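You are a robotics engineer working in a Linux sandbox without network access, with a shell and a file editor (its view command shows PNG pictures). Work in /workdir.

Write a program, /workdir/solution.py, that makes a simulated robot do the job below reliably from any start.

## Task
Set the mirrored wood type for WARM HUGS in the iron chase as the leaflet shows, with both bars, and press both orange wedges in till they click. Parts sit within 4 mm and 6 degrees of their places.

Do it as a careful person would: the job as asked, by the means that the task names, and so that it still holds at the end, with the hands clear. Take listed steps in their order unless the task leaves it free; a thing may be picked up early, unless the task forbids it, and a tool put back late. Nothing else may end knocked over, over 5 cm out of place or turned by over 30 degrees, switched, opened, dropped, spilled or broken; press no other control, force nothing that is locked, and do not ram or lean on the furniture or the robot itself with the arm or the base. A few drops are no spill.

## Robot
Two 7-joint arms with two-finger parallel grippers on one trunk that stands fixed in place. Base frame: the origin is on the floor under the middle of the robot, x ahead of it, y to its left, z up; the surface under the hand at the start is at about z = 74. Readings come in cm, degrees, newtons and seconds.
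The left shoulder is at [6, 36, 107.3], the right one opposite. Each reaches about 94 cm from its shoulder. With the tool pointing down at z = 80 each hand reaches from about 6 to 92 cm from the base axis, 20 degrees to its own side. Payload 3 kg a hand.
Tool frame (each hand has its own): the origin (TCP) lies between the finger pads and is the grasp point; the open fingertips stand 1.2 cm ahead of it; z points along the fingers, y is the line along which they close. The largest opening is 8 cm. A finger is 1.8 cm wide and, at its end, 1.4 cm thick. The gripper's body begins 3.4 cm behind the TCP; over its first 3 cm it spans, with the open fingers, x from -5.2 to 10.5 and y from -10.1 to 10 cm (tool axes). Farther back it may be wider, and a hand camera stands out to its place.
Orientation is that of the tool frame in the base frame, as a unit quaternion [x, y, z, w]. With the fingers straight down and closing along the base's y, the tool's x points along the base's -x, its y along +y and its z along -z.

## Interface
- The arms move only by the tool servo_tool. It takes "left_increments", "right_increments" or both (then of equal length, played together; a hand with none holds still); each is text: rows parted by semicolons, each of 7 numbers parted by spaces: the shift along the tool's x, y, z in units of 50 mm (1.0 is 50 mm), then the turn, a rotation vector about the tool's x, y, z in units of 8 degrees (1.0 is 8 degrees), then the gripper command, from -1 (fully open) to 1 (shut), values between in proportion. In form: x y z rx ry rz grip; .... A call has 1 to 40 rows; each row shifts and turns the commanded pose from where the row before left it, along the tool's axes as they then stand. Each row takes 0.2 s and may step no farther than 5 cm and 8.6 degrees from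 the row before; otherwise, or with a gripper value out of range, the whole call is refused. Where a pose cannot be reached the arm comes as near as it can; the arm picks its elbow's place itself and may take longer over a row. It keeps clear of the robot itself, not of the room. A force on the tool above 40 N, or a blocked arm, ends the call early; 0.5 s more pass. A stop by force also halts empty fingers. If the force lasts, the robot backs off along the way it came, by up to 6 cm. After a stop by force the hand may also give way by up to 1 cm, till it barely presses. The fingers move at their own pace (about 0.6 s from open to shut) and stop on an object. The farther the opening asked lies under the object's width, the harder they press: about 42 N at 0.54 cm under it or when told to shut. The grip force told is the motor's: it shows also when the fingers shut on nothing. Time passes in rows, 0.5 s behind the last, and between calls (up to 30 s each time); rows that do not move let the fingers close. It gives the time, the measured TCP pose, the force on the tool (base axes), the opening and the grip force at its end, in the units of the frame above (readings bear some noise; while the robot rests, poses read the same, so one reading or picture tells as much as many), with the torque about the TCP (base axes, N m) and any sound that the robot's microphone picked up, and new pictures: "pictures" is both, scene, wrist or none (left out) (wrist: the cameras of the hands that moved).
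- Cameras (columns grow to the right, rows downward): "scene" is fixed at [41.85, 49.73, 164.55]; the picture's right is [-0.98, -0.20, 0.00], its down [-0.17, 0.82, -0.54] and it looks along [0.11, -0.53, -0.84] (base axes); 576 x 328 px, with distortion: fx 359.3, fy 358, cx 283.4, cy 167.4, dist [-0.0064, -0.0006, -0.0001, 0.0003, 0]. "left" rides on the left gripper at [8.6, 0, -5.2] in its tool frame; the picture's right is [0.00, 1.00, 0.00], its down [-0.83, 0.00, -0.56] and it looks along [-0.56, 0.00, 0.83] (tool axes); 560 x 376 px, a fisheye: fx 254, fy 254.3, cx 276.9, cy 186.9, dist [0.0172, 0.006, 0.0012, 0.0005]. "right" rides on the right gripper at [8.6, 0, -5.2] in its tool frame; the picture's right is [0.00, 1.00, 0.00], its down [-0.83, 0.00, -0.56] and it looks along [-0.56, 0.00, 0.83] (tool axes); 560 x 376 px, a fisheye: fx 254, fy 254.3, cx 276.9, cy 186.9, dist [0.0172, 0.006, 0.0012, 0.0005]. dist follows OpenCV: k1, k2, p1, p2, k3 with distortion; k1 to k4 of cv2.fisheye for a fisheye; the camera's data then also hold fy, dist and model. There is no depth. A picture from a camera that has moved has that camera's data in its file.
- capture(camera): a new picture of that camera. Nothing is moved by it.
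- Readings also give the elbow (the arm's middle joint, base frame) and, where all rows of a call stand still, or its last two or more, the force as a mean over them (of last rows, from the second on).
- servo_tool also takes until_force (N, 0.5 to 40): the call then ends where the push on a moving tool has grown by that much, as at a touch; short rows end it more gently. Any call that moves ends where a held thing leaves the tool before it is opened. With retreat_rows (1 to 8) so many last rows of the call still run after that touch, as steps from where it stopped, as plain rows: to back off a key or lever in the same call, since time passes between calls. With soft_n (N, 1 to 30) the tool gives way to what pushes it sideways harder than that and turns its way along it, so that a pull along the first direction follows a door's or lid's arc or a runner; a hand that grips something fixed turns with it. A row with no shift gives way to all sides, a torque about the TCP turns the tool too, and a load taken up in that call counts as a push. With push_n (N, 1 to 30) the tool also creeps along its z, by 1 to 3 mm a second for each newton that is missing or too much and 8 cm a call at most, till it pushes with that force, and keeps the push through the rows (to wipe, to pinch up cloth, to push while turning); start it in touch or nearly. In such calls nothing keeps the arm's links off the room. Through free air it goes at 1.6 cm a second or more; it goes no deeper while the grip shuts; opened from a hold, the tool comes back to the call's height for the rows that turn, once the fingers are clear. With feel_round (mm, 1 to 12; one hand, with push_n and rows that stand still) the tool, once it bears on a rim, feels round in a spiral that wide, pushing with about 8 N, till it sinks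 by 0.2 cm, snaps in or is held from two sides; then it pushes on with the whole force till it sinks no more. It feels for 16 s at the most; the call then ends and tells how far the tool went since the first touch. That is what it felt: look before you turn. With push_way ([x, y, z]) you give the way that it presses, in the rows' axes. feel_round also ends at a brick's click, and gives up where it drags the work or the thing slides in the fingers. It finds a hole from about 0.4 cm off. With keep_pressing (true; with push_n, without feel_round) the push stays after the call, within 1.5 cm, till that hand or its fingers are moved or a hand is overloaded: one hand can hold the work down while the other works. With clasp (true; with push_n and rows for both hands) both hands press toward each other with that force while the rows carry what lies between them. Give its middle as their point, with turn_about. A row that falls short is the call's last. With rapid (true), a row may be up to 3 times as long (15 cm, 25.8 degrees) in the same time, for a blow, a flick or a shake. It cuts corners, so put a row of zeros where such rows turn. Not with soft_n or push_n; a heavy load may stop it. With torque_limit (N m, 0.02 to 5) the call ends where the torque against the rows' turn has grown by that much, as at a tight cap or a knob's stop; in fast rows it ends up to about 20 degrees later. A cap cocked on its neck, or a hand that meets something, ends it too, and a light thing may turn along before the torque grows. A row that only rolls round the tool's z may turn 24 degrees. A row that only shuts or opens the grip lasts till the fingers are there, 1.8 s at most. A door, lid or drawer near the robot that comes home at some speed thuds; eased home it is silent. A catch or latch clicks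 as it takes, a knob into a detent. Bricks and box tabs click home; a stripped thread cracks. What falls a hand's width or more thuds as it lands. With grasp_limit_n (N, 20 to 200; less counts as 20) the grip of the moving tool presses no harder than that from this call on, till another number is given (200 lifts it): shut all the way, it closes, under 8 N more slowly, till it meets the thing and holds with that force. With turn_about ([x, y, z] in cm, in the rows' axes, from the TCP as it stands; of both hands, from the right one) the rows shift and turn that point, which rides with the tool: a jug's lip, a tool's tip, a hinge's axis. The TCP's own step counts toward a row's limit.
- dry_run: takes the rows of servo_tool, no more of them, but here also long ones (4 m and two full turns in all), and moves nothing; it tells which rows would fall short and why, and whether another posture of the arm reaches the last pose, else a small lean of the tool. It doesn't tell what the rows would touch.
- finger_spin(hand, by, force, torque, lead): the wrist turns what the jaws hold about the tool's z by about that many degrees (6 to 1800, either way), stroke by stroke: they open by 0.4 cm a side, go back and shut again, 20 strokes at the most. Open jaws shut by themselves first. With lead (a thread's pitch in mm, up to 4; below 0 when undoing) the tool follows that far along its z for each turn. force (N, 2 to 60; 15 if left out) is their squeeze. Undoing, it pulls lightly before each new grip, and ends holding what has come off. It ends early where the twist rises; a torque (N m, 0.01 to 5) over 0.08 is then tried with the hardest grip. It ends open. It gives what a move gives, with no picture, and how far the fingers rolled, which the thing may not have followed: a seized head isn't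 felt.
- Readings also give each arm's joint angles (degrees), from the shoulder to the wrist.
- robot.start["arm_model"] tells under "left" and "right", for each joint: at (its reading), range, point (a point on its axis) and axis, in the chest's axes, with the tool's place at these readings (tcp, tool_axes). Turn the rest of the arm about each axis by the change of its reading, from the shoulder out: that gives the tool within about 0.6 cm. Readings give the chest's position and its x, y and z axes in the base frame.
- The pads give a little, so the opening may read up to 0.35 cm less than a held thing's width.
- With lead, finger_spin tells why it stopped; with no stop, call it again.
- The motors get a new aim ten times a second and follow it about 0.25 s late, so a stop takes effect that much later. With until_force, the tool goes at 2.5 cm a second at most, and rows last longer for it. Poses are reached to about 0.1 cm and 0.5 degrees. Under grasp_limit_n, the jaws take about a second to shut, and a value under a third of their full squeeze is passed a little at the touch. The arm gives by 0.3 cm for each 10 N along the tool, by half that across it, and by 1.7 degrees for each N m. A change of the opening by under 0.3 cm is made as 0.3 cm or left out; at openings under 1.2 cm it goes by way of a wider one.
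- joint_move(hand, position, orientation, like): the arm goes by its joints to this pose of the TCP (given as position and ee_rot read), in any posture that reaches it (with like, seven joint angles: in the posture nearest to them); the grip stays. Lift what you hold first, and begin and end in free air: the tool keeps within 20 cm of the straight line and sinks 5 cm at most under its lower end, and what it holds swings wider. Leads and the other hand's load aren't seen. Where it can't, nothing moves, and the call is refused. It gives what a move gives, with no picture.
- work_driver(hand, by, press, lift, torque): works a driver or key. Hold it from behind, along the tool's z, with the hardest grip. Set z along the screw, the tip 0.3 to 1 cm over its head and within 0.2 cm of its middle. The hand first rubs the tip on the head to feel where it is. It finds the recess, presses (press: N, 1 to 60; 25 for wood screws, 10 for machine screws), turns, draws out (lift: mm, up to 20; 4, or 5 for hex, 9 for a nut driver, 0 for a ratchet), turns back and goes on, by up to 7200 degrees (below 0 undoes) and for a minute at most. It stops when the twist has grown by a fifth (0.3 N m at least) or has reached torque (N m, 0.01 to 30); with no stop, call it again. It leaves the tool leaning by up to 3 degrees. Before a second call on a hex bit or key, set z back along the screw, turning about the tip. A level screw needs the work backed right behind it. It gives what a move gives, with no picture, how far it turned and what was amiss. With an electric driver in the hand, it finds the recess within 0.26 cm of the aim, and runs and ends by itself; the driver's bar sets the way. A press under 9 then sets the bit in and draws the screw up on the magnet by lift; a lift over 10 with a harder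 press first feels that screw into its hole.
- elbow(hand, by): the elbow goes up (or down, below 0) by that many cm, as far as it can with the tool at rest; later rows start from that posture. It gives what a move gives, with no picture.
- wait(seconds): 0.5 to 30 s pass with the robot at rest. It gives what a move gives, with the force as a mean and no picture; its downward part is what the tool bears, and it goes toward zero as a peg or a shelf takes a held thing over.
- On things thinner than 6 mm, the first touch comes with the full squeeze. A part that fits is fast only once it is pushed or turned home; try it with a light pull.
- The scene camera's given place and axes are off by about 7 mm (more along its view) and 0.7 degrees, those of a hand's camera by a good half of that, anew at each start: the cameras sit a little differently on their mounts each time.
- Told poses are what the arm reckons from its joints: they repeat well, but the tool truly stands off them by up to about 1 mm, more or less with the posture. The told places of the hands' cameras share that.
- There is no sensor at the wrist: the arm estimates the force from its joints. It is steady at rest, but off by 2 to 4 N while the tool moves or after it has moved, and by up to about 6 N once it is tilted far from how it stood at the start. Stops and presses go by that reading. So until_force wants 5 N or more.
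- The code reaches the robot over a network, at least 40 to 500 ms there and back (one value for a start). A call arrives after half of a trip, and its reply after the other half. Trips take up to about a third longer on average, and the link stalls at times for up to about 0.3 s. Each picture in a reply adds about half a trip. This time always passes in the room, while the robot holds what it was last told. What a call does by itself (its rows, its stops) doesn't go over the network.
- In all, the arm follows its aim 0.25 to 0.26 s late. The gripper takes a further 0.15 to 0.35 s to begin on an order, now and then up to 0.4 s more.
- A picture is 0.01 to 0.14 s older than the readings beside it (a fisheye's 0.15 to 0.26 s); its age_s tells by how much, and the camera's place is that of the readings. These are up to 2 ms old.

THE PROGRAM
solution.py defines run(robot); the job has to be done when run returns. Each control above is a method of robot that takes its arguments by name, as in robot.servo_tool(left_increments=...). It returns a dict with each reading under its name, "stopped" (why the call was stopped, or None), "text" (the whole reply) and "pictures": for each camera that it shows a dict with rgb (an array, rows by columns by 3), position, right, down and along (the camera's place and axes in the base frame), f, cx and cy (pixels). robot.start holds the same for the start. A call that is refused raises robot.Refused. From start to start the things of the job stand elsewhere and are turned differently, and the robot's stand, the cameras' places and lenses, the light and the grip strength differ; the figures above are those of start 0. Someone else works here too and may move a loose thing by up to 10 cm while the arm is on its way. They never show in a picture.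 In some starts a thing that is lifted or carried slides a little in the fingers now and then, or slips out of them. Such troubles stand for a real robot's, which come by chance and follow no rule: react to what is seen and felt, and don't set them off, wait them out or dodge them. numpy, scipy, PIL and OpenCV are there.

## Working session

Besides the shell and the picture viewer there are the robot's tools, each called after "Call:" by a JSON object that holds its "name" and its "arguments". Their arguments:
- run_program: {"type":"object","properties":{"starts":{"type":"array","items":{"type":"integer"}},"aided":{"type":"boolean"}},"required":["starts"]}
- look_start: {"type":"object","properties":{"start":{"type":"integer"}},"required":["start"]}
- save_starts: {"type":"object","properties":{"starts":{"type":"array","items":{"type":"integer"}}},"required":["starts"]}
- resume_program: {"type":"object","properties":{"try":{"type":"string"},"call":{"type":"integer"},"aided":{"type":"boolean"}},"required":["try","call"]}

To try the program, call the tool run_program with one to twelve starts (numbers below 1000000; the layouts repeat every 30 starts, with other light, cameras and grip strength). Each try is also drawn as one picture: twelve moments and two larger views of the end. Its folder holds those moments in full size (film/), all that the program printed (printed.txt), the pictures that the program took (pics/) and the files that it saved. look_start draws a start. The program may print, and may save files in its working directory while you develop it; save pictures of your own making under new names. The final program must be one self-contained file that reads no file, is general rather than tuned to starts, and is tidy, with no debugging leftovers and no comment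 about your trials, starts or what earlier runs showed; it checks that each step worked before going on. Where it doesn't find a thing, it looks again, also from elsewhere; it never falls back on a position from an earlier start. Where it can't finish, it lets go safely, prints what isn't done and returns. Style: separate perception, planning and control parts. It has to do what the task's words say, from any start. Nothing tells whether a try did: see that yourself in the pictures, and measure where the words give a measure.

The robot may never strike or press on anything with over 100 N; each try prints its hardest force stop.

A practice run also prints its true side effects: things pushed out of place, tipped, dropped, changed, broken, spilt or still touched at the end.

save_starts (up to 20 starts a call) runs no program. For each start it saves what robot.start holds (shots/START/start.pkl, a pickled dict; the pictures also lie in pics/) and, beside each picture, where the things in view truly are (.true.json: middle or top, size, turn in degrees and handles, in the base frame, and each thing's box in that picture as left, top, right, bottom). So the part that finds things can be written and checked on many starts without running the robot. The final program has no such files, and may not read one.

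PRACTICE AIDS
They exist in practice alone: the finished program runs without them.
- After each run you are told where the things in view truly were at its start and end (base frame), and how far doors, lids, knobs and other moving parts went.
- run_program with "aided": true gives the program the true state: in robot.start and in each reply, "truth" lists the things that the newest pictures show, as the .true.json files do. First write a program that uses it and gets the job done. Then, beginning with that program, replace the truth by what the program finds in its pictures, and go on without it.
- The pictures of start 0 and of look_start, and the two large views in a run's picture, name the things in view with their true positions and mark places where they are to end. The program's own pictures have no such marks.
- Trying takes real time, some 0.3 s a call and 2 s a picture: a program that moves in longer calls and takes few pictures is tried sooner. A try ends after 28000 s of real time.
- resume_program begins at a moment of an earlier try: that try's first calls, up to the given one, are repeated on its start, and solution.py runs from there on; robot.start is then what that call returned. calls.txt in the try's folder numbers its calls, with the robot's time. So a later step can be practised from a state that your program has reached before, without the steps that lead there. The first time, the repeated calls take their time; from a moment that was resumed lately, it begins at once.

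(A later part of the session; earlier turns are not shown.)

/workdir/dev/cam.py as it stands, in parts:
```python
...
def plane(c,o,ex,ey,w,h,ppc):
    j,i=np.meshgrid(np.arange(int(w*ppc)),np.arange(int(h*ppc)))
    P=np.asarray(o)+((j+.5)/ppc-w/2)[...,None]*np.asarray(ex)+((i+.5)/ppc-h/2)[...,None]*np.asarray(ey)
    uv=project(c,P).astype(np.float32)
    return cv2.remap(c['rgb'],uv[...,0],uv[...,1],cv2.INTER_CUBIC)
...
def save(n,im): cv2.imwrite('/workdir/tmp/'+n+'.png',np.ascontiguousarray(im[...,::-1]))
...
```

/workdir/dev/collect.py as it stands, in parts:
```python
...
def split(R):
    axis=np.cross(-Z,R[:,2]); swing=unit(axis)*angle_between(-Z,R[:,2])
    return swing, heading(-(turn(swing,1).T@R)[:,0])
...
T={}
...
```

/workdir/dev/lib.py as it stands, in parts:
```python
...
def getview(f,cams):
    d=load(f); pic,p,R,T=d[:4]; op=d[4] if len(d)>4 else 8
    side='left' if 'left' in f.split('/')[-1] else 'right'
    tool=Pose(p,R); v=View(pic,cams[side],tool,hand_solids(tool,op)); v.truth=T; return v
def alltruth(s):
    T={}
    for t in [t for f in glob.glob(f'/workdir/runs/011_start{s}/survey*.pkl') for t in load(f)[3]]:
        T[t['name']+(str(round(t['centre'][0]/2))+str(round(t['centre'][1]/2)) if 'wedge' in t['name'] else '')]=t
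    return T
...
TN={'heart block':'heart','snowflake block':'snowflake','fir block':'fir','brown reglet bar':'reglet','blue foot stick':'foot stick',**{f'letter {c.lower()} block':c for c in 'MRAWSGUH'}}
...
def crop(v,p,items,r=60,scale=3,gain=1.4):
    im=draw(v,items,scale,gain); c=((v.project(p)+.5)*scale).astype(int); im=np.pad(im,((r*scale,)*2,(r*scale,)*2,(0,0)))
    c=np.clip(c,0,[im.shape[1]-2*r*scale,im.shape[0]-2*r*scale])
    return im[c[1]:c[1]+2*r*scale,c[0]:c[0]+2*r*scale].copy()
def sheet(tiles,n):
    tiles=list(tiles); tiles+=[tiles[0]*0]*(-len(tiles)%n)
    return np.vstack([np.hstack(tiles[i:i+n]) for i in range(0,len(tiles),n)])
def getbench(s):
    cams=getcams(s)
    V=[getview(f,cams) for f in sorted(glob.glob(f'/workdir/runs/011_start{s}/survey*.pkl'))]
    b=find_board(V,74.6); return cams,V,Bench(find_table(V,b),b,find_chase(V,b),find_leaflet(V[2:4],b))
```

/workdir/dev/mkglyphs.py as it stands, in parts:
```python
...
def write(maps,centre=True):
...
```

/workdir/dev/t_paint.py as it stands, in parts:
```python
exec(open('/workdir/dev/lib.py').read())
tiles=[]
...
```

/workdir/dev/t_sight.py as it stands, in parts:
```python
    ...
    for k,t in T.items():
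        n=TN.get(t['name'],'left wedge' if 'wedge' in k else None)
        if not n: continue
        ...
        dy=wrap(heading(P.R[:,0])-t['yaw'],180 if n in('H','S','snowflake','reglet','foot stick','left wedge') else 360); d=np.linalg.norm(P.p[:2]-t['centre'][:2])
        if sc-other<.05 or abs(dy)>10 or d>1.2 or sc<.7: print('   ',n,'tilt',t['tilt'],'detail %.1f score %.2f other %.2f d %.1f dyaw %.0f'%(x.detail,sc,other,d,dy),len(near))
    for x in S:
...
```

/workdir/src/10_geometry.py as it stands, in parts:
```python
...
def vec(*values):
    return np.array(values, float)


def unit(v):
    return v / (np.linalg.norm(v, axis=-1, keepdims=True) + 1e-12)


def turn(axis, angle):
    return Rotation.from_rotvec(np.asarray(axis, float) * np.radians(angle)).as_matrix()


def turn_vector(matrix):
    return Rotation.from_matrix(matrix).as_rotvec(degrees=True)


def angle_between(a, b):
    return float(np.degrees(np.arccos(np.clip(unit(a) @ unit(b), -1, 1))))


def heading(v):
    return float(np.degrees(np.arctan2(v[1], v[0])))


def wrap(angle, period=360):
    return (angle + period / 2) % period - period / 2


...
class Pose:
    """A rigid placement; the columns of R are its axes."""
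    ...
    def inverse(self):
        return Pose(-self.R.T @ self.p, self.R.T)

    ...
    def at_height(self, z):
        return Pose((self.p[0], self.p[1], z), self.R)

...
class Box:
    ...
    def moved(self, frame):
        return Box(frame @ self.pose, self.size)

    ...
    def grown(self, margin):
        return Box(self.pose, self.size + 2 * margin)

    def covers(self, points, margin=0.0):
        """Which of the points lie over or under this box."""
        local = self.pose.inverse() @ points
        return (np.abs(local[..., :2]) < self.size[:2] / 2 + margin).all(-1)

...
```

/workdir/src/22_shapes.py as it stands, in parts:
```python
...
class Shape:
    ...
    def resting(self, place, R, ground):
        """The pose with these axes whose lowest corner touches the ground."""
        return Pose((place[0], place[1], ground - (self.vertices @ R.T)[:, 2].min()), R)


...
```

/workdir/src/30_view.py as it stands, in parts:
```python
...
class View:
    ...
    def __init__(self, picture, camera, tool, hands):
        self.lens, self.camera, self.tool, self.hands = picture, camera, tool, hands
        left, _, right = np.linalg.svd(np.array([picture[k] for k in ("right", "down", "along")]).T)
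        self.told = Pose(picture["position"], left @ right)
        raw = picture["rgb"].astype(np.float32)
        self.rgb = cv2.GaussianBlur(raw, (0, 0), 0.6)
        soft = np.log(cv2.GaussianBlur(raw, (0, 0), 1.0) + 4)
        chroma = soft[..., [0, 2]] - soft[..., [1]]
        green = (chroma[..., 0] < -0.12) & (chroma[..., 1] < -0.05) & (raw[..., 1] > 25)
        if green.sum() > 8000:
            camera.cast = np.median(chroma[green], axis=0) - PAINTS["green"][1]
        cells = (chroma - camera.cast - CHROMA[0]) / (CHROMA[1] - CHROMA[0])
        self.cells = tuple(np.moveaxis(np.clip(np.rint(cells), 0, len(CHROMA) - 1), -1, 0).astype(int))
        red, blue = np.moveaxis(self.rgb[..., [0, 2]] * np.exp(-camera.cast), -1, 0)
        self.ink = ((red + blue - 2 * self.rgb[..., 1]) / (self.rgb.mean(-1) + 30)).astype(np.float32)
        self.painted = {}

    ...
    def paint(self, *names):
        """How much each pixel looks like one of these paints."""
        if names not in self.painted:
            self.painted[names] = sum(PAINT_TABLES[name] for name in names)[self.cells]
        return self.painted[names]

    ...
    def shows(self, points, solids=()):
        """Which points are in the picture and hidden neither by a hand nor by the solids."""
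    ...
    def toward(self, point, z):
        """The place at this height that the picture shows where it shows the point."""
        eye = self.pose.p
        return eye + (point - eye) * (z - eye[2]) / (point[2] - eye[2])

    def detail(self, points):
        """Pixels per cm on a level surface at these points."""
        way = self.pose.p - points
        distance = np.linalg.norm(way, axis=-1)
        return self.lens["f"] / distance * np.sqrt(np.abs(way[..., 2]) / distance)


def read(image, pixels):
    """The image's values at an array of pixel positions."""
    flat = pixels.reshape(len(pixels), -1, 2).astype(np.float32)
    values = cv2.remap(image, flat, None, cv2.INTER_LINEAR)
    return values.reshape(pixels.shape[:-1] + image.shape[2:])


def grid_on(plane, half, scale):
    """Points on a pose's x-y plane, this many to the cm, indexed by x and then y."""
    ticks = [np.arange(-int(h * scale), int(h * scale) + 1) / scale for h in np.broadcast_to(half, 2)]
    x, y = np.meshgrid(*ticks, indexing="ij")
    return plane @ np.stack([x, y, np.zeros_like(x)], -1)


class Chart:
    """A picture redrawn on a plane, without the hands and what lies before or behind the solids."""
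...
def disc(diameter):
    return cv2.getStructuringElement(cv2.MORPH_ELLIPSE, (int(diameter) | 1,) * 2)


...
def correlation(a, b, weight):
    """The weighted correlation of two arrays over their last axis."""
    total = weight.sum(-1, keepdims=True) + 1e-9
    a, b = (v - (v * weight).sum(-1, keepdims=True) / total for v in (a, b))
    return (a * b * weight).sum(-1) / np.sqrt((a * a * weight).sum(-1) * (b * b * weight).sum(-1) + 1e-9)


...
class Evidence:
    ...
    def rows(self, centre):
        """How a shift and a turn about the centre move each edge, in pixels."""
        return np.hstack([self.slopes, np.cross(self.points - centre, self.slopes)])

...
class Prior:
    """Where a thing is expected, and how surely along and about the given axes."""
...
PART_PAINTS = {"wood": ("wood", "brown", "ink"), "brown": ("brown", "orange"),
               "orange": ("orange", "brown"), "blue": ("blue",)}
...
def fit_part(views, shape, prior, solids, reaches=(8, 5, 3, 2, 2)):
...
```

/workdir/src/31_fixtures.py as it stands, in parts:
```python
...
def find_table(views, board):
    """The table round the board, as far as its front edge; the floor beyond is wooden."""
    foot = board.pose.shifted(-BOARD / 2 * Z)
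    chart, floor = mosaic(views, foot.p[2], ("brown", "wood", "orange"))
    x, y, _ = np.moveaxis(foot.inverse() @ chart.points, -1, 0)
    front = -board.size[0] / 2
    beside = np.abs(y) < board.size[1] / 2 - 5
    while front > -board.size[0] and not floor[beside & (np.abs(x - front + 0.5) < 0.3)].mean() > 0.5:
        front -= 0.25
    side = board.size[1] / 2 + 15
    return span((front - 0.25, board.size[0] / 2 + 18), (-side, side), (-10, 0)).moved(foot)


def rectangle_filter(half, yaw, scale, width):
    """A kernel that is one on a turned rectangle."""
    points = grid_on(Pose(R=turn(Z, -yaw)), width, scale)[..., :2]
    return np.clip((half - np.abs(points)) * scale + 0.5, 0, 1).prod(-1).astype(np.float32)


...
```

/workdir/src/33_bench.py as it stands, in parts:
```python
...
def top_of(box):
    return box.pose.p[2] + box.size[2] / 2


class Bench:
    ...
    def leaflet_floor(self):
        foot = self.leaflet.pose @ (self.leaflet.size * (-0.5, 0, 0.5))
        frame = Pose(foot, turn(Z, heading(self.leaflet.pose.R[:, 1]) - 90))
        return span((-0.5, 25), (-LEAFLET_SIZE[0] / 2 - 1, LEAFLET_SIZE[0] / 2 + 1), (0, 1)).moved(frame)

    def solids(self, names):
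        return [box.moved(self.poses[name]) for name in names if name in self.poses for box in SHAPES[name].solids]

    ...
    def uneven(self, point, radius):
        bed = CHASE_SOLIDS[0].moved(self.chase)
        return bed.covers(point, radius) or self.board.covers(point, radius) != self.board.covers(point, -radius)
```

View /workdir/tmp/paint.png

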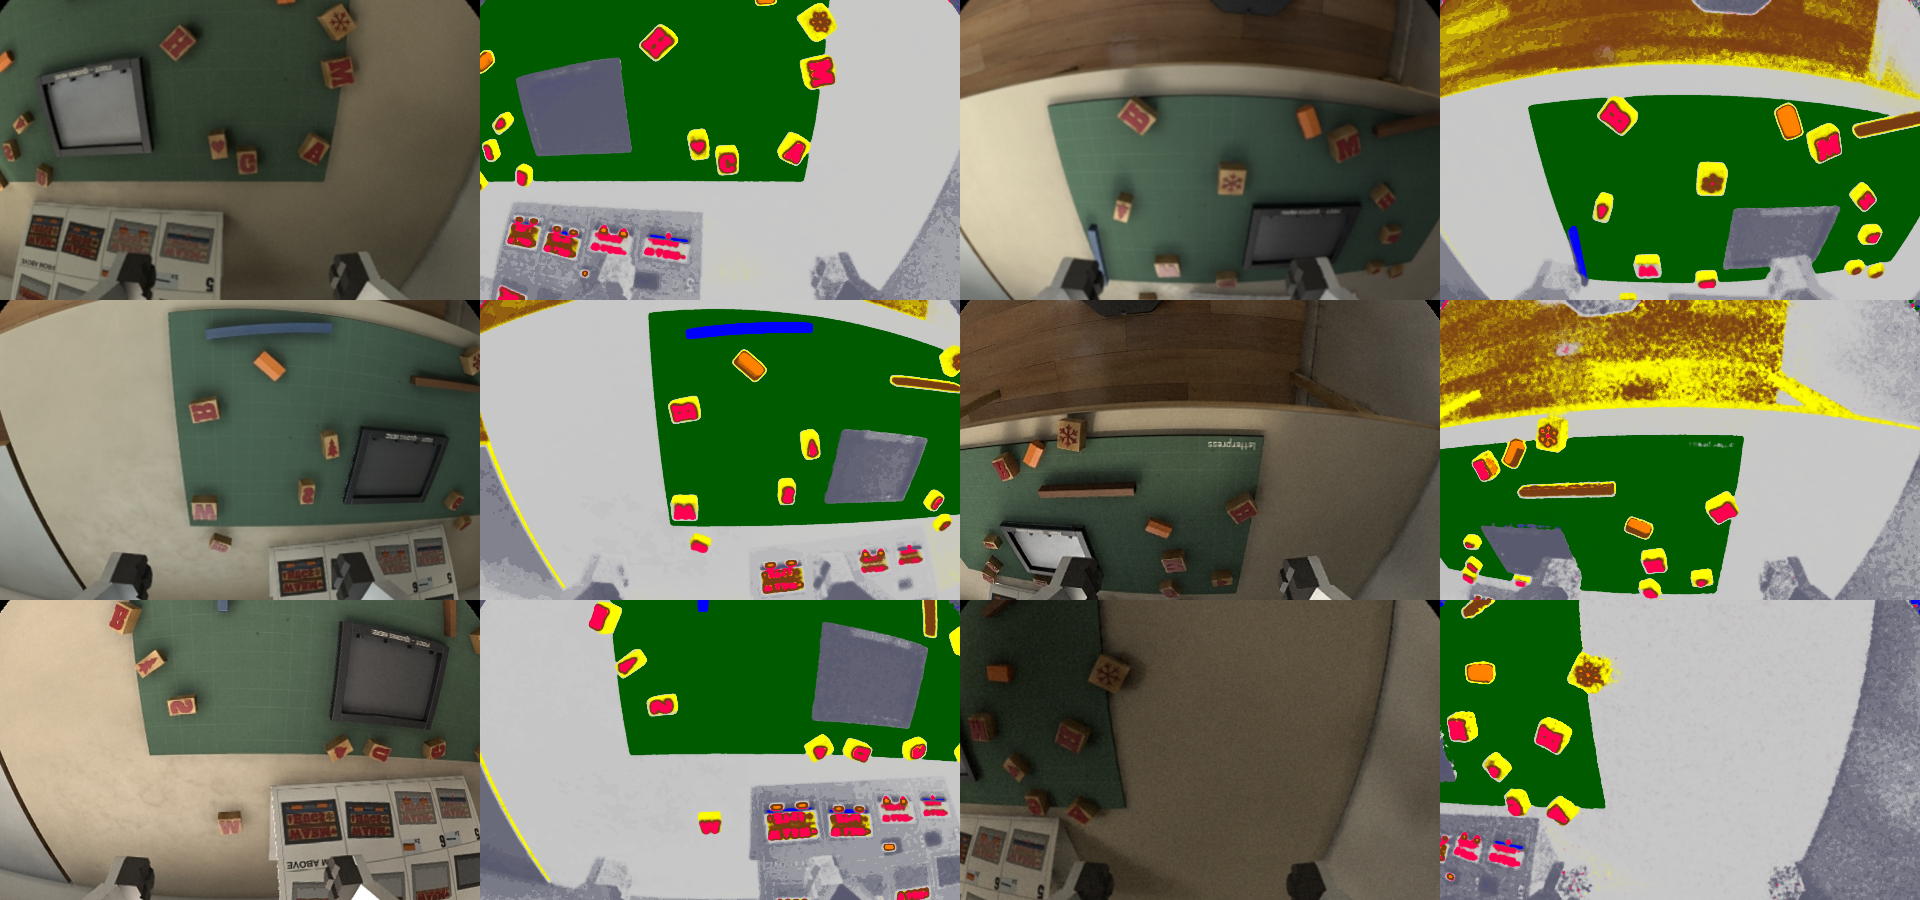

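```bash
cd /workdir && cat > src/32_parts.py <<'E'
# --- Finding the parts -------------------------------------------------------

GLYPH_SCALE, GLYPH_HALF = 8, 2.5
GLYPH_YAWS = np.arange(0, 360, 6)
GLYPH_DISC = np.linalg.norm(grid_on(Pose(), GLYPH_HALF, GLYPH_SCALE), axis=-1) < GLYPH_HALF
SLOPES = [turn(turn(Z, way) @ X, 20) for way in range(0, 360, 45)]
STANCES = {"block": [turn(X, 90), turn(X, -90), turn(Y, 90), turn(Y, -90), turn(X, 180)],
           "wedge": [turn(X, 90), turn(X, 108), np.eye(3), turn(X, 180)],
           "bar": [np.eye(3), turn(X, 90)]}
FAR, CLOSE = 4.5, 11.0


def stamp(shape, yaw, half, scale, blur):
    """A block's inked face as a chart on that face would show it."""
    count, fine = 2 * int(half * scale) + 1, 4
    image = np.zeros((count * fine,) * 2, np.uint8)
    loops = [(loop @ turn(Z, -yaw)[:2, :2])[:, ::-1] * scale * fine + (count * fine - 1) / 2
             for loop in shape.loops]
    cv2.fillPoly(image, [np.rint(loop * 16).astype(np.int32) for loop in loops], 1, shift=4)
    image = cv2.resize(image.astype(np.float32), (count, count), interpolation=cv2.INTER_AREA)
    return cv2.GaussianBlur(image, (0, 0), blur * scale)


def standardised(rows):
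    return unit(rows - rows.mean(-1, keepdims=True)).astype(np.float32)


STAMPS = standardised(np.array([stamp(shape, yaw, GLYPH_HALF, GLYPH_SCALE, 0.12)[GLYPH_DISC]
                                for shape in BLOCKS.values() for yaw in GLYPH_YAWS]))


def by_score(guess):
    return -guess[0]


class Sighting:
    """A part in a picture: for each name it might have, scores and poses, the best first."""

    def __init__(self, guesses, detail=0.0):
        guesses = {name: sorted(found, key=by_score) for name, found in guesses.items()}
        self.score, self.pose = min((found[0] for found in guesses.values()), key=by_score)
        self.guesses = {name: found for name, found in guesses.items() if found[0][0] > self.score - 0.15}
        self.detail = detail


def summits(chart, image, blur, least):
    """The places on a chart where the smoothed image peaks."""
    soft = cv2.GaussianBlur(image, (0, 0), blur * chart.scale)
    return chart.points[(soft == cv2.dilate(soft, disc(3 * chart.scale))) & (soft > least)]


def in_full_view(view, point, radius):
    ring = point + radius * np.array([turn(Z, way) @ X for way in range(0, 360, 30)])
    return view.shows(np.vstack([point, ring])).all()


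def grade(match):
    """Spreads out correlations, as the letters' bold faces differ only in their slits."""
    return 1 - 0.9 * np.sqrt(np.clip(1 - match, 0, 1))


def match_glyphs(view, plane, known):
    """For each block, the turns at which its glyph matches the ink near the plane's origin."""
    chart = Chart(view, plane, GLYPH_HALF + 1, GLYPH_SCALE, known)
    windows = sliding_window_view(chart(view.ink), GLYPH_DISC.shape)
    matches = standardised(windows[:, :, GLYPH_DISC].reshape(-1, STAMPS.shape[1])) @ STAMPS.T
    places = grid_on(Pose(), 1, GLYPH_SCALE).reshape(-1, 3) - (BODY / 2 + RELIEF) * Z
    scores, spots = (a.reshape(len(BLOCKS), -1) for a in (grade(matches.max(0)), matches.argmax(0)))
    guesses = {}
    for name, score, spot in zip(BLOCKS, scores, spots):
        peaks = (score >= np.roll(score, 1)) & (score > np.roll(score, -1)) & (score > score.max() - 0.1)
        guesses[name] = [(float(score[i]), plane @ Pose(places[spot[i]], turn(Z, GLYPH_YAWS[i])))
                         for i in np.union1d(np.flatnonzero(peaks), [score.argmax()])]
    return Sighting(guesses)


class Blob:
    """The paint round a point, seen along the ray, to compare a part's silhouette with."""

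    def __init__(self, view, point, colour, known, half=3.5):
        ray = unit(point - view.pose.p)
        side = unit(np.cross(ray, X))
        self.plane = Pose(point, np.column_stack([side, np.cross(ray, side), ray]))
        self.chart = Chart(view, self.plane, half, 10, known)
        self.eye = self.plane.inverse() @ view.pose.p
        self.body = self.chart(view.paint(*PART_PAINTS[colour]))
        self.ink = self.chart(view.paint("ink"))
        self.middle = np.average(self.chart.points, (0, 1), self.body + 1e-9)

    def drawn(self, points):
        rays = self.plane.inverse() @ points - self.eye
        flat = (self.eye - rays * self.eye[2] / rays[:, 2:])[:, 1::-1]
        return np.rint((flat * self.chart.scale + len(self.body) // 2) * 16).astype(np.int32)

    def cover(self, shape, pose):
        body, ink = np.zeros_like(self.body), np.zeros_like(self.body)
        cv2.fillConvexPoly(body, cv2.convexHull(self.drawn(pose @ shape.vertices)), 1, shift=4)
        body *= self.chart.open
        shared = (body * self.body).sum()
        if shape.loops and pose.R[:, 2] @ self.plane.R[:, 2] < -0.1:
            face = np.insert(shape.loops[0], 2, BODY / 2 + RELIEF, axis=1)
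            cv2.fillPoly(ink, [self.drawn(pose @ face)], 1, shift=4)
        stained = 0.7 * (np.abs(ink - self.ink) * body).sum()
        return float((shared - stained) / (body.sum() + self.body.sum() - shared + 1))


def match_silhouettes(view, bench, point, names, known):
    """Tries each way that the named parts can lie against the blob of their paint."""
    blob = Blob(view, point, SHAPES[names[0]].colour, known)
    ground, guesses = bench.ground(blob.middle), {}
    for name in names:
        shape, guesses[name] = SHAPES[name], []
        for stance in STANCES[shape.kind]:
            place = view.toward(blob.middle, shape.resting(point, stance, ground).p[2])
            poses = [Pose(place, turn(Z, yaw) @ stance) for yaw in range(0, 360, 12)]
            scores = np.array([blob.cover(shape, pose) for pose in poses])
            best = scores.argmax()
            guesses[name] += [(scores[i], poses[i]) for i in (best, best - len(poses) // 2)]
    return Sighting(guesses)


def sight_block(view, bench, point, names, known):
    """A block by its glyph, level or leaning, or else one that has fallen over."""
    top = BODY + RELIEF
    face = view.toward(point, bench.ground(point) + top)
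    found = match_glyphs(view, Pose(face), known)
    if found.score < 0.82 and bench.uneven(face, 3.5):
        leaning = max((match_glyphs(view, Pose(face + 0.2 * Z, R), known) for R in SLOPES), key=lambda s: s.score)
        found = leaning if leaning.score > found.score + 0.03 else found
    if found.score < 0.72:
        fallen = match_silhouettes(view, bench, point, names, known)
        found = fallen if fallen.score > found.score + 0.1 else found
    return found


def sight_bar(view, bench, name, chart):
    """The longest stripe of the bar's paint with other colours on both sides of it."""
    painted, seen = chart(view.paint(SHAPES[name].colour)), chart.open.astype(np.float32)
    if painted.sum() < 8 * chart.scale ** 2:
        return []
    score, pose = -1, None
    for yaw in range(0, 180, 6):
        core, near, far = (rectangle_filter(vec(*half), yaw, chart.scale, 10.5)
                           for half in ((7.5, 0.6), (8.2, 1.5), (9.5, 2.6)))
        inside, around = (cv2.filter2D(painted, -1, k / k.sum()) for k in (core, far - near))
        shown = cv2.filter2D(seen, -1, core / core.sum())
        scores = (inside - 1.5 * around) / np.maximum(shown, 0.7) ** 0.5
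        if scores.max() > score:
            score, pose = float(scores.max()), Pose(chart.points.reshape(-1, 3)[scores.argmax()], turn(Z, yaw))
    poses = [SHAPES[name].resting(pose.p, pose.R @ stance, bench.ground(pose.p)) for stance in STANCES["bar"]]
    return [Sighting({name: [(score, Pose(view.toward(pose.p, p.p[2]), p.R)) for p in poses]})]


def likeness(view, shape, pose, support, known):
    """How well a fitted part explains the picture, from 0 to 1."""
    if shape.kind == "block" and pose.R[:, 2] @ unit(view.pose.p - pose.p) > 0.3 and pose.R[2, 2] > 0.5:
        chart = Chart(view, pose @ Pose((0, 0, BODY / 2 + RELIEF)), 2.2, 20)
        face = (np.abs(grid_on(Pose(), 2.2, 20)[..., :2]) < shape.size[:2] / 2 + 0.05).all(-1) & chart.open
        match = correlation(*(a.ravel() for a in (chart(view.ink), stamp(shape, 0, 2.2, 20, 0.075), face)))
        return 0.3 * support + 0.7 * float(grade(match)) + 0.1
    if shape.kind == "bar":
        return support
    return 0.7 * support + 0.3 * Blob(view, pose.p, shape.colour, known).cover(shape, pose)


def measure(view, bench, shape, guess, known):
    """Fits a part as it lies level and, where the ground is uneven, as it leans."""
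    lying = min((turn(Z, yaw) @ stance for stance in [np.eye(3), *STANCES[shape.kind]]
                 for yaw in [heading((guess.R @ stance.T)[:, 0])]), key=lambda R: np.linalg.norm(R - guess.R))
    level = shape.resting(guess.p, lying, bench.ground(guess.p))
    level = Pose(view.toward(guess.p, level.p[2]), lying)
    pose, support = fit_part([view], shape, Prior(level, (0.6, 0.6, 0.02), (0.1, 0.1, 8)), known)
    best = (likeness(view, shape, pose, support, known), pose)
    if any(bench.uneven(corner, 0.8) for corner in pose @ shape.vertices) or bench.uneven(pose.p, 1.5):
        pose, _ = fit_part([view], shape, Prior(guess, (0.6, 0.6, 0.3), (12, 12, 8)), known)
        pose = Pose(view.toward(pose.p, pose.p[2] - bench.headroom(shape, pose)), pose.R)
        pose, support = fit_part([view], shape, Prior(pose, (0.3, 0.3, 0.06), (4, 4, 4)), known, (4, 3, 2))
        score = likeness(view, shape, pose, support, known)
        best = (score, pose) if score > best[0] + 0.025 else best
    return best


def examine(view, bench, sighting, known):
    """The sighting with its likeliest guesses fitted to the picture."""
    ranked = sorted(((score, name, pose) for name, found in sighting.guesses.items() for score, pose in found),
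                    key=by_score)
    guesses = {}
    for _, name, pose in ranked[:10]:
        guesses.setdefault(name, []).append(measure(view, bench, SHAPES[name], pose, known))
    return Sighting(guesses, sighting.detail)


def sight_parts(view, bench, names):
    """What the picture shows of these parts, measured where they are close."""
    known = bench.solids([name for name in SHAPES if name not in names])
    masks = [box.grown(0.1) for box in known]
    chart = Chart(view, bench.table.pose.at_height(bench.height + 2), bench.table.size[:2] / 2, 3, masks)
    chart.open &= (view.detail(chart.points) > FAR) & ~bench.leaflet_floor().covers(chart.points)
    blocks, bars, wedges = ([name for name in names if SHAPES[name].kind == kind] for kind in ("block", "bar", "wedge"))
    found = [sighting for name in bars for sighting in sight_bar(view, bench, name, chart)]
    if blocks:
        wooden = chart(view.paint("ink") + 0.4 * view.paint("brown") + 0.3 * view.paint("wood"))
        found += [sight_block(view, bench, point, blocks, masks)
                  for point in summits(chart, wooden, 1, 0.15) if in_full_view(view, point, 2.3)]
    if wedges:
        found += [match_silhouettes(view, bench, point, wedges[:1], masks)
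                  for point in summits(chart, chart(view.paint("orange")), 0.8, 0.25) if in_full_view(view, point, 2)]
    kept = []
    for sighting in sorted(found, key=lambda s: -s.score):
        if sighting.score > 0.45 and all(np.linalg.norm(sighting.pose.p - s.pose.p) > 1.6 for s in kept):
            sighting.detail = float(view.detail(sighting.pose.p))
            kept.append(examine(view, bench, sighting, known) if sighting.detail > CLOSE else sighting)
    return kept


E
cat >> src/33_bench.py <<'E'

    def headroom(self, shape, pose):
        """How far the part is above whatever would bear it."""
        points = pose @ np.vstack([shape.vertices, shape.edges[:, :3]])
        floor = np.full(len(points), self.height)
        for box in [self.board] + [box.moved(self.chase) for box in CHASE_SOLIDS]:
            floor = np.where(box.covers(points, -0.1), np.maximum(floor, top_of(box)), floor)
        return float((points[:, 2] - floor).min())
E
python - <<'E'
p='/workdir/src/30_view.py'; s=open(p).read()
s=s.replace('''        self.ink = ((red + blue - 2 * self.rgb[..., 1]) / (self.rgb.mean(-1) + 30)).astype(np.float32)
''','''        redness = (red + blue - 2 * self.rgb[..., 1]) / (self.rgb.mean(-1) + 30)
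        self.ink = np.clip(redness + 0.06, 0, None).astype(np.float32)
''')
open(p,'w').write(s)
p='/workdir/src/31_fixtures.py'; s=open(p).read()
s=s.replace("while front > -board.size[0] and not floor[beside & (np.abs(x - front + 0.5) < 0.3)].mean() > 0.5:","while front > -board.size[0] / 2 - 8 and floor[beside & (np.abs(x - front + 0.5) < 0.3)].mean() < 0.5:")
open(p,'w').write(s)
E
cat > dev/t_near.py <<'E'
exec(open('/workdir/dev/lib.py').read())
tiles=[]
for s in (9,16,17,29):
    cams,V,B=getbench(s); T=alltruth(s)
    for f in sorted(glob.glob(f'runs/011_start{s}/near_*.pkl')):
        if len(sys.argv)>1 and not any(a in f for a in sys.argv[1:]): continue
        v=getview(f,cams); tn=f.split('near_')[1].rsplit('_',1)[0].replace('_',' ')
        t=T[tn] if tn in T else min((t for t in T.values() if 'wedge' in t['name']),key=lambda t:np.linalg.norm(v.tool.p[:2]-t['centre'][:2])); n=TN.get(tn,'left wedge')
        t0=time.time(); S=sight_parts(v,B,list(SHAPES)); dt=time.time()-t0
        x=min(S,key=lambda x:np.linalg.norm(x.pose.p-t['centre'])); G=sorted([(g[0],m,g[1]) for m,gs in x.guesses.items() for g in gs],key=by_score)
        P=x.pose; rival=[(round(g[0],2),g[1][:5],round(np.linalg.norm(turn_vector(g[2].R.T@P.R)))) for g in G if g[1]!=G[0][1] or np.linalg.norm(g[2].R-P.R)>.3][:2]
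        extra=[(max(y.guesses,key=lambda m:y.guesses[m][0][0]),round(y.score,2),round(y.detail)) for y in S if min(np.linalg.norm(y.pose.p[:2]-q['centre'][:2]) for q in T.values() if 'chase' not in q['name'] and 'board' not in q['name'])>1]
        print(s,n,'->',G[0][1],'%.2f'%x.score,'det %.0f'%x.detail,(P.p-t['centre']),'dyaw %.0f'%wrap(heading(P.R[:,0])-t['yaw']),'tilt %.0f/%d'%(angle_between(P.R[:,2],Z),t['tilt']),'tip %.0f'%wrap(heading(-P.R[:,2])-t['yaw']-90) if 'wedge' in n else '',rival,'%.1fs'%dt,extra or '')
        sh=SHAPES[G[0][1]]; tiles.append(crop(v,P.p,[(P@sh.edges[::2,:3],(0,255,255))],r=100 if sh.kind=='bar' else 50,scale=1 if sh.kind=='bar' else 2))
save('part',sheet(tiles,8))
E
python dev/t_near.py
```

```text
9 foot stick -> foot stick 0.96 det 15 [-0.01 -0.04  0.04] dyaw 180 tilt 0/0  [(0.56, 'foot ', 90)] 1.1s [('H', np.float64(0.71), 9)]
9 reglet -> reglet 0.81 det 16 [ 0.1  -0.09  0.05] dyaw 0 tilt 0/0  [(0.76, 'regle', 108)] 1.9s [('W', np.float64(0.66), 9), ('R', 0.53, 17), ('A', 0.56, 17)]
9 fir -> fir 1.02 det 16 [ 0.08  0.01 -0.15] dyaw 1 tilt 0/0  [] 1.1s 
9 heart -> heart 1.03 det 16 [ 0.05 -0.09 -0.14] dyaw 0 tilt 0/0  [(0.79, 'heart', 120), (0.77, 'heart', 122)] 0.2s 
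9 A -> A 1.02 det 16 [ 0.08 -0.03 -0.15] dyaw 0 tilt 0/0  [] 0.8s 
9 G -> G 0.99 det 16 [ 0.07 -0.01 -0.15] dyaw -0 tilt 0/0  [] 0.7s 
9 H -> H 0.96 det 16 [ 0.09 -0.04 -0.14] dyaw 180 tilt 0/0  [(0.94, 'H', 180)] 0.5s 
9 M -> M 0.98 det 16 [ 0.06 -0.09 -0.14] dyaw -0 tilt 0/0  [] 0.6s [('left wedge', np.float64(0.73), 4)]
9 R -> R 1.01 det 15 [ 0.01 -0.   -0.15] dyaw -0 tilt 0/0  [(0.83, 'R', 180)] 1.6s [('W', 0.34, 12), ('reglet', 0.27, 14)]
9 S -> S 0.97 det 15 [ 0.01 -0.02 -0.15] dyaw -1 tilt 0/0  [(0.94, 'S', 180)] 0.2s 
9 U -> U 0.98 det 15 [-0.   -0.   -0.15] dyaw -0 tilt 0/0  [] 1.2s 
9 W -> W 1.03 det 16 [ 0.07 -0.07 -0.15] dyaw 0 tilt 0/0  [] 0.2s 
9 left wedge -> left wedge 0.89 det 17 [ 0.05 -0.05  0.01] dyaw -1 tilt 90/90 tip -1 [(0.83, 'left ', 180), (0.65, 'left ', 180)] 0.7s [('reglet', 0.56, 10)]
9 left wedge -> left wedge 0.87 det 16 [ 0.04 -0.06  0.01] dyaw -1 tilt 90/90 tip -1 [(0.77, 'left ', 18), (0.75, 'left ', 180)] 1.3s [('snowflake', np.float64(0.69), 5)]
9 snowflake -> snowflake 0.98 det 16 [ 0.08 -0.08 -0.14] dyaw 179 tilt 0/0  [(0.97, 'snowf', 180), (0.86, 'snowf', 120)] 0.6s [('heart', 0.8, 5)]
16 foot stick -> foot stick 0.92 det 16 [ 0.09 -0.01  0.05] dyaw 180 tilt 0/0  [(0.55, 'foot ', 90)] 1.0s 
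16 reglet -> reglet 0.61 det 16 [0.05 0.09 0.05] dyaw -180 tilt 0/0  [(0.45, 'regle', 90)] 2.2s [('A', 0.53, 16), ('A', 0.47, 16)]
16 fir -> fir 1.02 det 16 [ 0.08 -0.01 -0.15] dyaw -0 tilt 0/0  [] 1.7s [('W', 0.25, 15), ('fir', 0.57, 5), ('fir', 0.45, 8)]
16 heart -> heart 1.01 det 16 [ 0.03 -0.09 -0.15] dyaw 0 tilt 0/0  [(0.77, 'heart', 121), (0.73, 'heart', 123)] 0.2s 
16 G -> G 1.00 det 16 [ 0.02 -0.02 -0.14] dyaw 0 tilt 0/0  [] 0.5s 
16 H -> H 0.94 det 16 [ 0.06 -0.05 -0.14] dyaw -0 tilt 0/0  [(0.93, 'H', 180), (0.82, 'R', 9)] 0.8s [('fir', 0.53, 6)]
16 M -> M 0.88 det 16 [ 0.03  0.01 -0.15] dyaw 0 tilt 0/0  [] 1.2s [('reglet', 0.92, 7), ('W', 0.22, 12), ('S', 0.5, 10), ('S', 0.48, 7)]
16 R -> R 1.01 det 16 [ 0.08  0.02 -0.15] dyaw -1 tilt 0/0  [(0.83, 'R', 180)] 0.5s [('foot stick', 0.51, 5)]
16 S -> S 0.93 det 16 [ 0.07  0.01 -0.17] dyaw -0 tilt 10/11  [(0.9, 'S', 180)] 0.5s 
16 U -> U 0.94 det 16 [ 0.12 -0.02 -0.15] dyaw -0 tilt 0/0  [(0.81, 'R', 179), (0.76, 'R', 0)] 0.1s 
16 W -> W 0.91 det 16 [ 0.06  0.   -0.15] dyaw -0 tilt 0/0  [] 0.2s 
16 left wedge -> left wedge 0.93 det 16 [0.04 0.01 0.  ] dyaw -0 tilt 90/90 tip -0 [(0.72, 'left ', 179), (0.61, 'left ', 180)] 0.6s 
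16 left wedge -> left wedge 0.81 det 16 [ 0.02 -0.01  0.01] dyaw 0 tilt 90/90 tip 0 [(0.68, 'left ', 179), (0.51, 'left ', 180)] 1.1s [('S', 0.48, 6)]
16 snowflake -> snowflake 0.99 det 16 [-0.   -0.   -0.15] dyaw -1 tilt 0/0  [(0.97, 'snowf', 180), (0.88, 'snowf', 120)] 0.6s 
17 foot stick -> foot stick 0.71 det 15 [0.09 0.03 0.04] dyaw 0 tilt 0/0  [(0.39, 'foot ', 90)] 0.6s 
17 reglet -> reglet 0.89 det 15 [0.2  0.04 0.05] dyaw 180 tilt 0/0  [(0.25, 'regle', 90)] 1.8s [('heart', 0.53, 22), ('heart', 0.49, 18)]
17 fir -> fir 1.02 det 15 [ 0.09  0.1  -0.15] dyaw -0 tilt 0/0  [] 0.8s 
17 heart -> heart 1.03 det 15 [-0.04  0.11 -0.15] dyaw 1 tilt 0/0  [(0.78, 'heart', 129), (0.76, 'heart', 123)] 0.6s 
17 A -> A 0.99 det 16 [ 0.04  0.04 -0.15] dyaw -0 tilt 0/0  [] 0.3s 
17 G -> G 0.95 det 16 [ 0.12 -0.02 -0.15] dyaw 1 tilt 0/0  [] 1.1s 
17 H -> H 0.94 det 16 [ 0.07 -0.03 -0.15] dyaw 1 tilt 0/0  [(0.92, 'H', 180)] 1.2s [('reglet', 0.63, 7)]
17 M -> M 0.96 det 16 [ 0.07 -0.01 -0.15] dyaw 1 tilt 0/0  [] 1.2s [('W', np.float64(0.65), 9), ('W', np.float64(0.55), 6), ('reglet', 0.52, 7)]
17 R -> R 0.97 det 15 [ 0.04  0.25 -0.09] dyaw 0 tilt 19/18  [(0.85, 'U', 180), (0.83, 'R', 180)] 0.9s 
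17 S -> S 0.98 det 15 [ 0.11  0.1  -0.15] dyaw -1 tilt 0/0  [(0.94, 'S', 180)] 0.7s 
17 U -> U 0.98 det 15 [ 0.02  0.05 -0.15] dyaw 0 tilt 0/0  [(0.83, 'R', 179), (0.72, 'R', 1)] 0.5s 
17 W -> W 0.99 det 15 [-0.    0.3  -0.15] dyaw 0 tilt 0/0  [] 0.1s 
17 left wedge -> left wedge 0.95 det 16 [-0.01  0.05  0.08] dyaw 1 tilt 89/90 tip 1 [(0.86, 'left ', 75), (0.86, 'left ', 175)] 3.0s [('S', 0.49, 16), ('S', 0.49, 13)]
17 left wedge -> left wedge 0.90 det 16 [0.03 0.03 0.07] dyaw 0 tilt 92/90 tip 0 [(0.69, 'left ', 179), (0.64, 'left ', 180)] 1.1s 
17 snowflake -> snowflake 0.93 det 16 [ 0.11  0.01 -0.15] dyaw -180 tilt 0/0  [(0.9, 'snowf', 180), (0.83, 'snowf', 120)] 1.9s [('A', 0.47, 10), ('R', 0.46, 6), ('A', 0.5, 11)]
29 foot stick -> foot stick 0.71 det 16 [0.05 0.01 0.04] dyaw 1 tilt 0/0  [(0.4, 'foot ', 90)] 0.5s 
29 reglet -> reglet 0.76 det 15 [ 0.15 -0.03  0.05] dyaw -180 tilt 0/0  [(0.48, 'regle', 90)] 1.7s [('A', 0.57, 14), ('A', 0.48, 16)]
29 fir -> fir 0.99 det 15 [ 0.03 -0.01 -0.15] dyaw 1 tilt 0/0  [] 0.4s 
29 heart -> heart 1.04 det 15 [ 0.07 -0.02 -0.15] dyaw 0 tilt 0/0  [(0.78, 'heart', 123), (0.77, 'heart', 120)] 0.5s 
29 A -> A 0.90 det 15 [ 0.12 -0.12 -0.14] dyaw 0 tilt 0/0  [] 0.1s 
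29 G -> G 1.02 det 15 [ 0.07 -0.06 -0.15] dyaw 0 tilt 0/0  [] 0.6s 
29 H -> H 0.99 det 15 [ 0.07 -0.09 -0.16] dyaw -0 tilt 0/0  [(0.99, 'H', 180)] 1.0s [('reglet', 0.56, 8), ('W', np.float64(0.54), 8)]
29 M -> M 0.97 det 15 [ 0.11  0.02 -0.15] dyaw -0 tilt 0/0  [] 0.6s 
29 R -> R 0.96 det 15 [-0.01 -0.03 -0.15] dyaw -1 tilt 0/0  [(0.83, 'R', 180), (0.82, 'U', 178)] 1.1s [('A', 0.46, 8)]
29 S -> S 0.96 det 15 [ 0.01 -0.05 -0.15] dyaw -0 tilt 0/0  [(0.94, 'S', 180)] 0.2s 
29 U -> U 0.86 det 16 [ 0.01 -0.05 -0.15] dyaw -0 tilt 0/0  [(0.78, 'R', 180), (0.67, 'R', 0)] 0.8s [('W', 0.76, 6)]
29 W -> W 0.97 det 15 [-0.02 -0.02 -0.16] dyaw -0 tilt 0/0  [] 0.3s 
29 left wedge -> left wedge 0.84 det 15 [-0.05 -0.1   0.06] dyaw -0 tilt 91/90 tip -0 [(0.76, 'left ', 180), (0.75, 'left ', 79)] 1.4s [('A', 0.49, 11)]
29 left wedge -> left wedge 0.95 det 16 [ 0.07 -0.07  0.01] dyaw 0 tilt 90/90 tip 0 [(0.85, 'left ', 179), (0.71, 'left ', 180)] 1.1s [('fir', 0.53, 17)]
29 snowflake -> snowflake 0.98 det 15 [ 0.1  -0.05 -0.09] dyaw 0 tilt 12/12  [(0.96, 'snowf', 180), (0.88, 'snowf', 120)] 1.2s 
```

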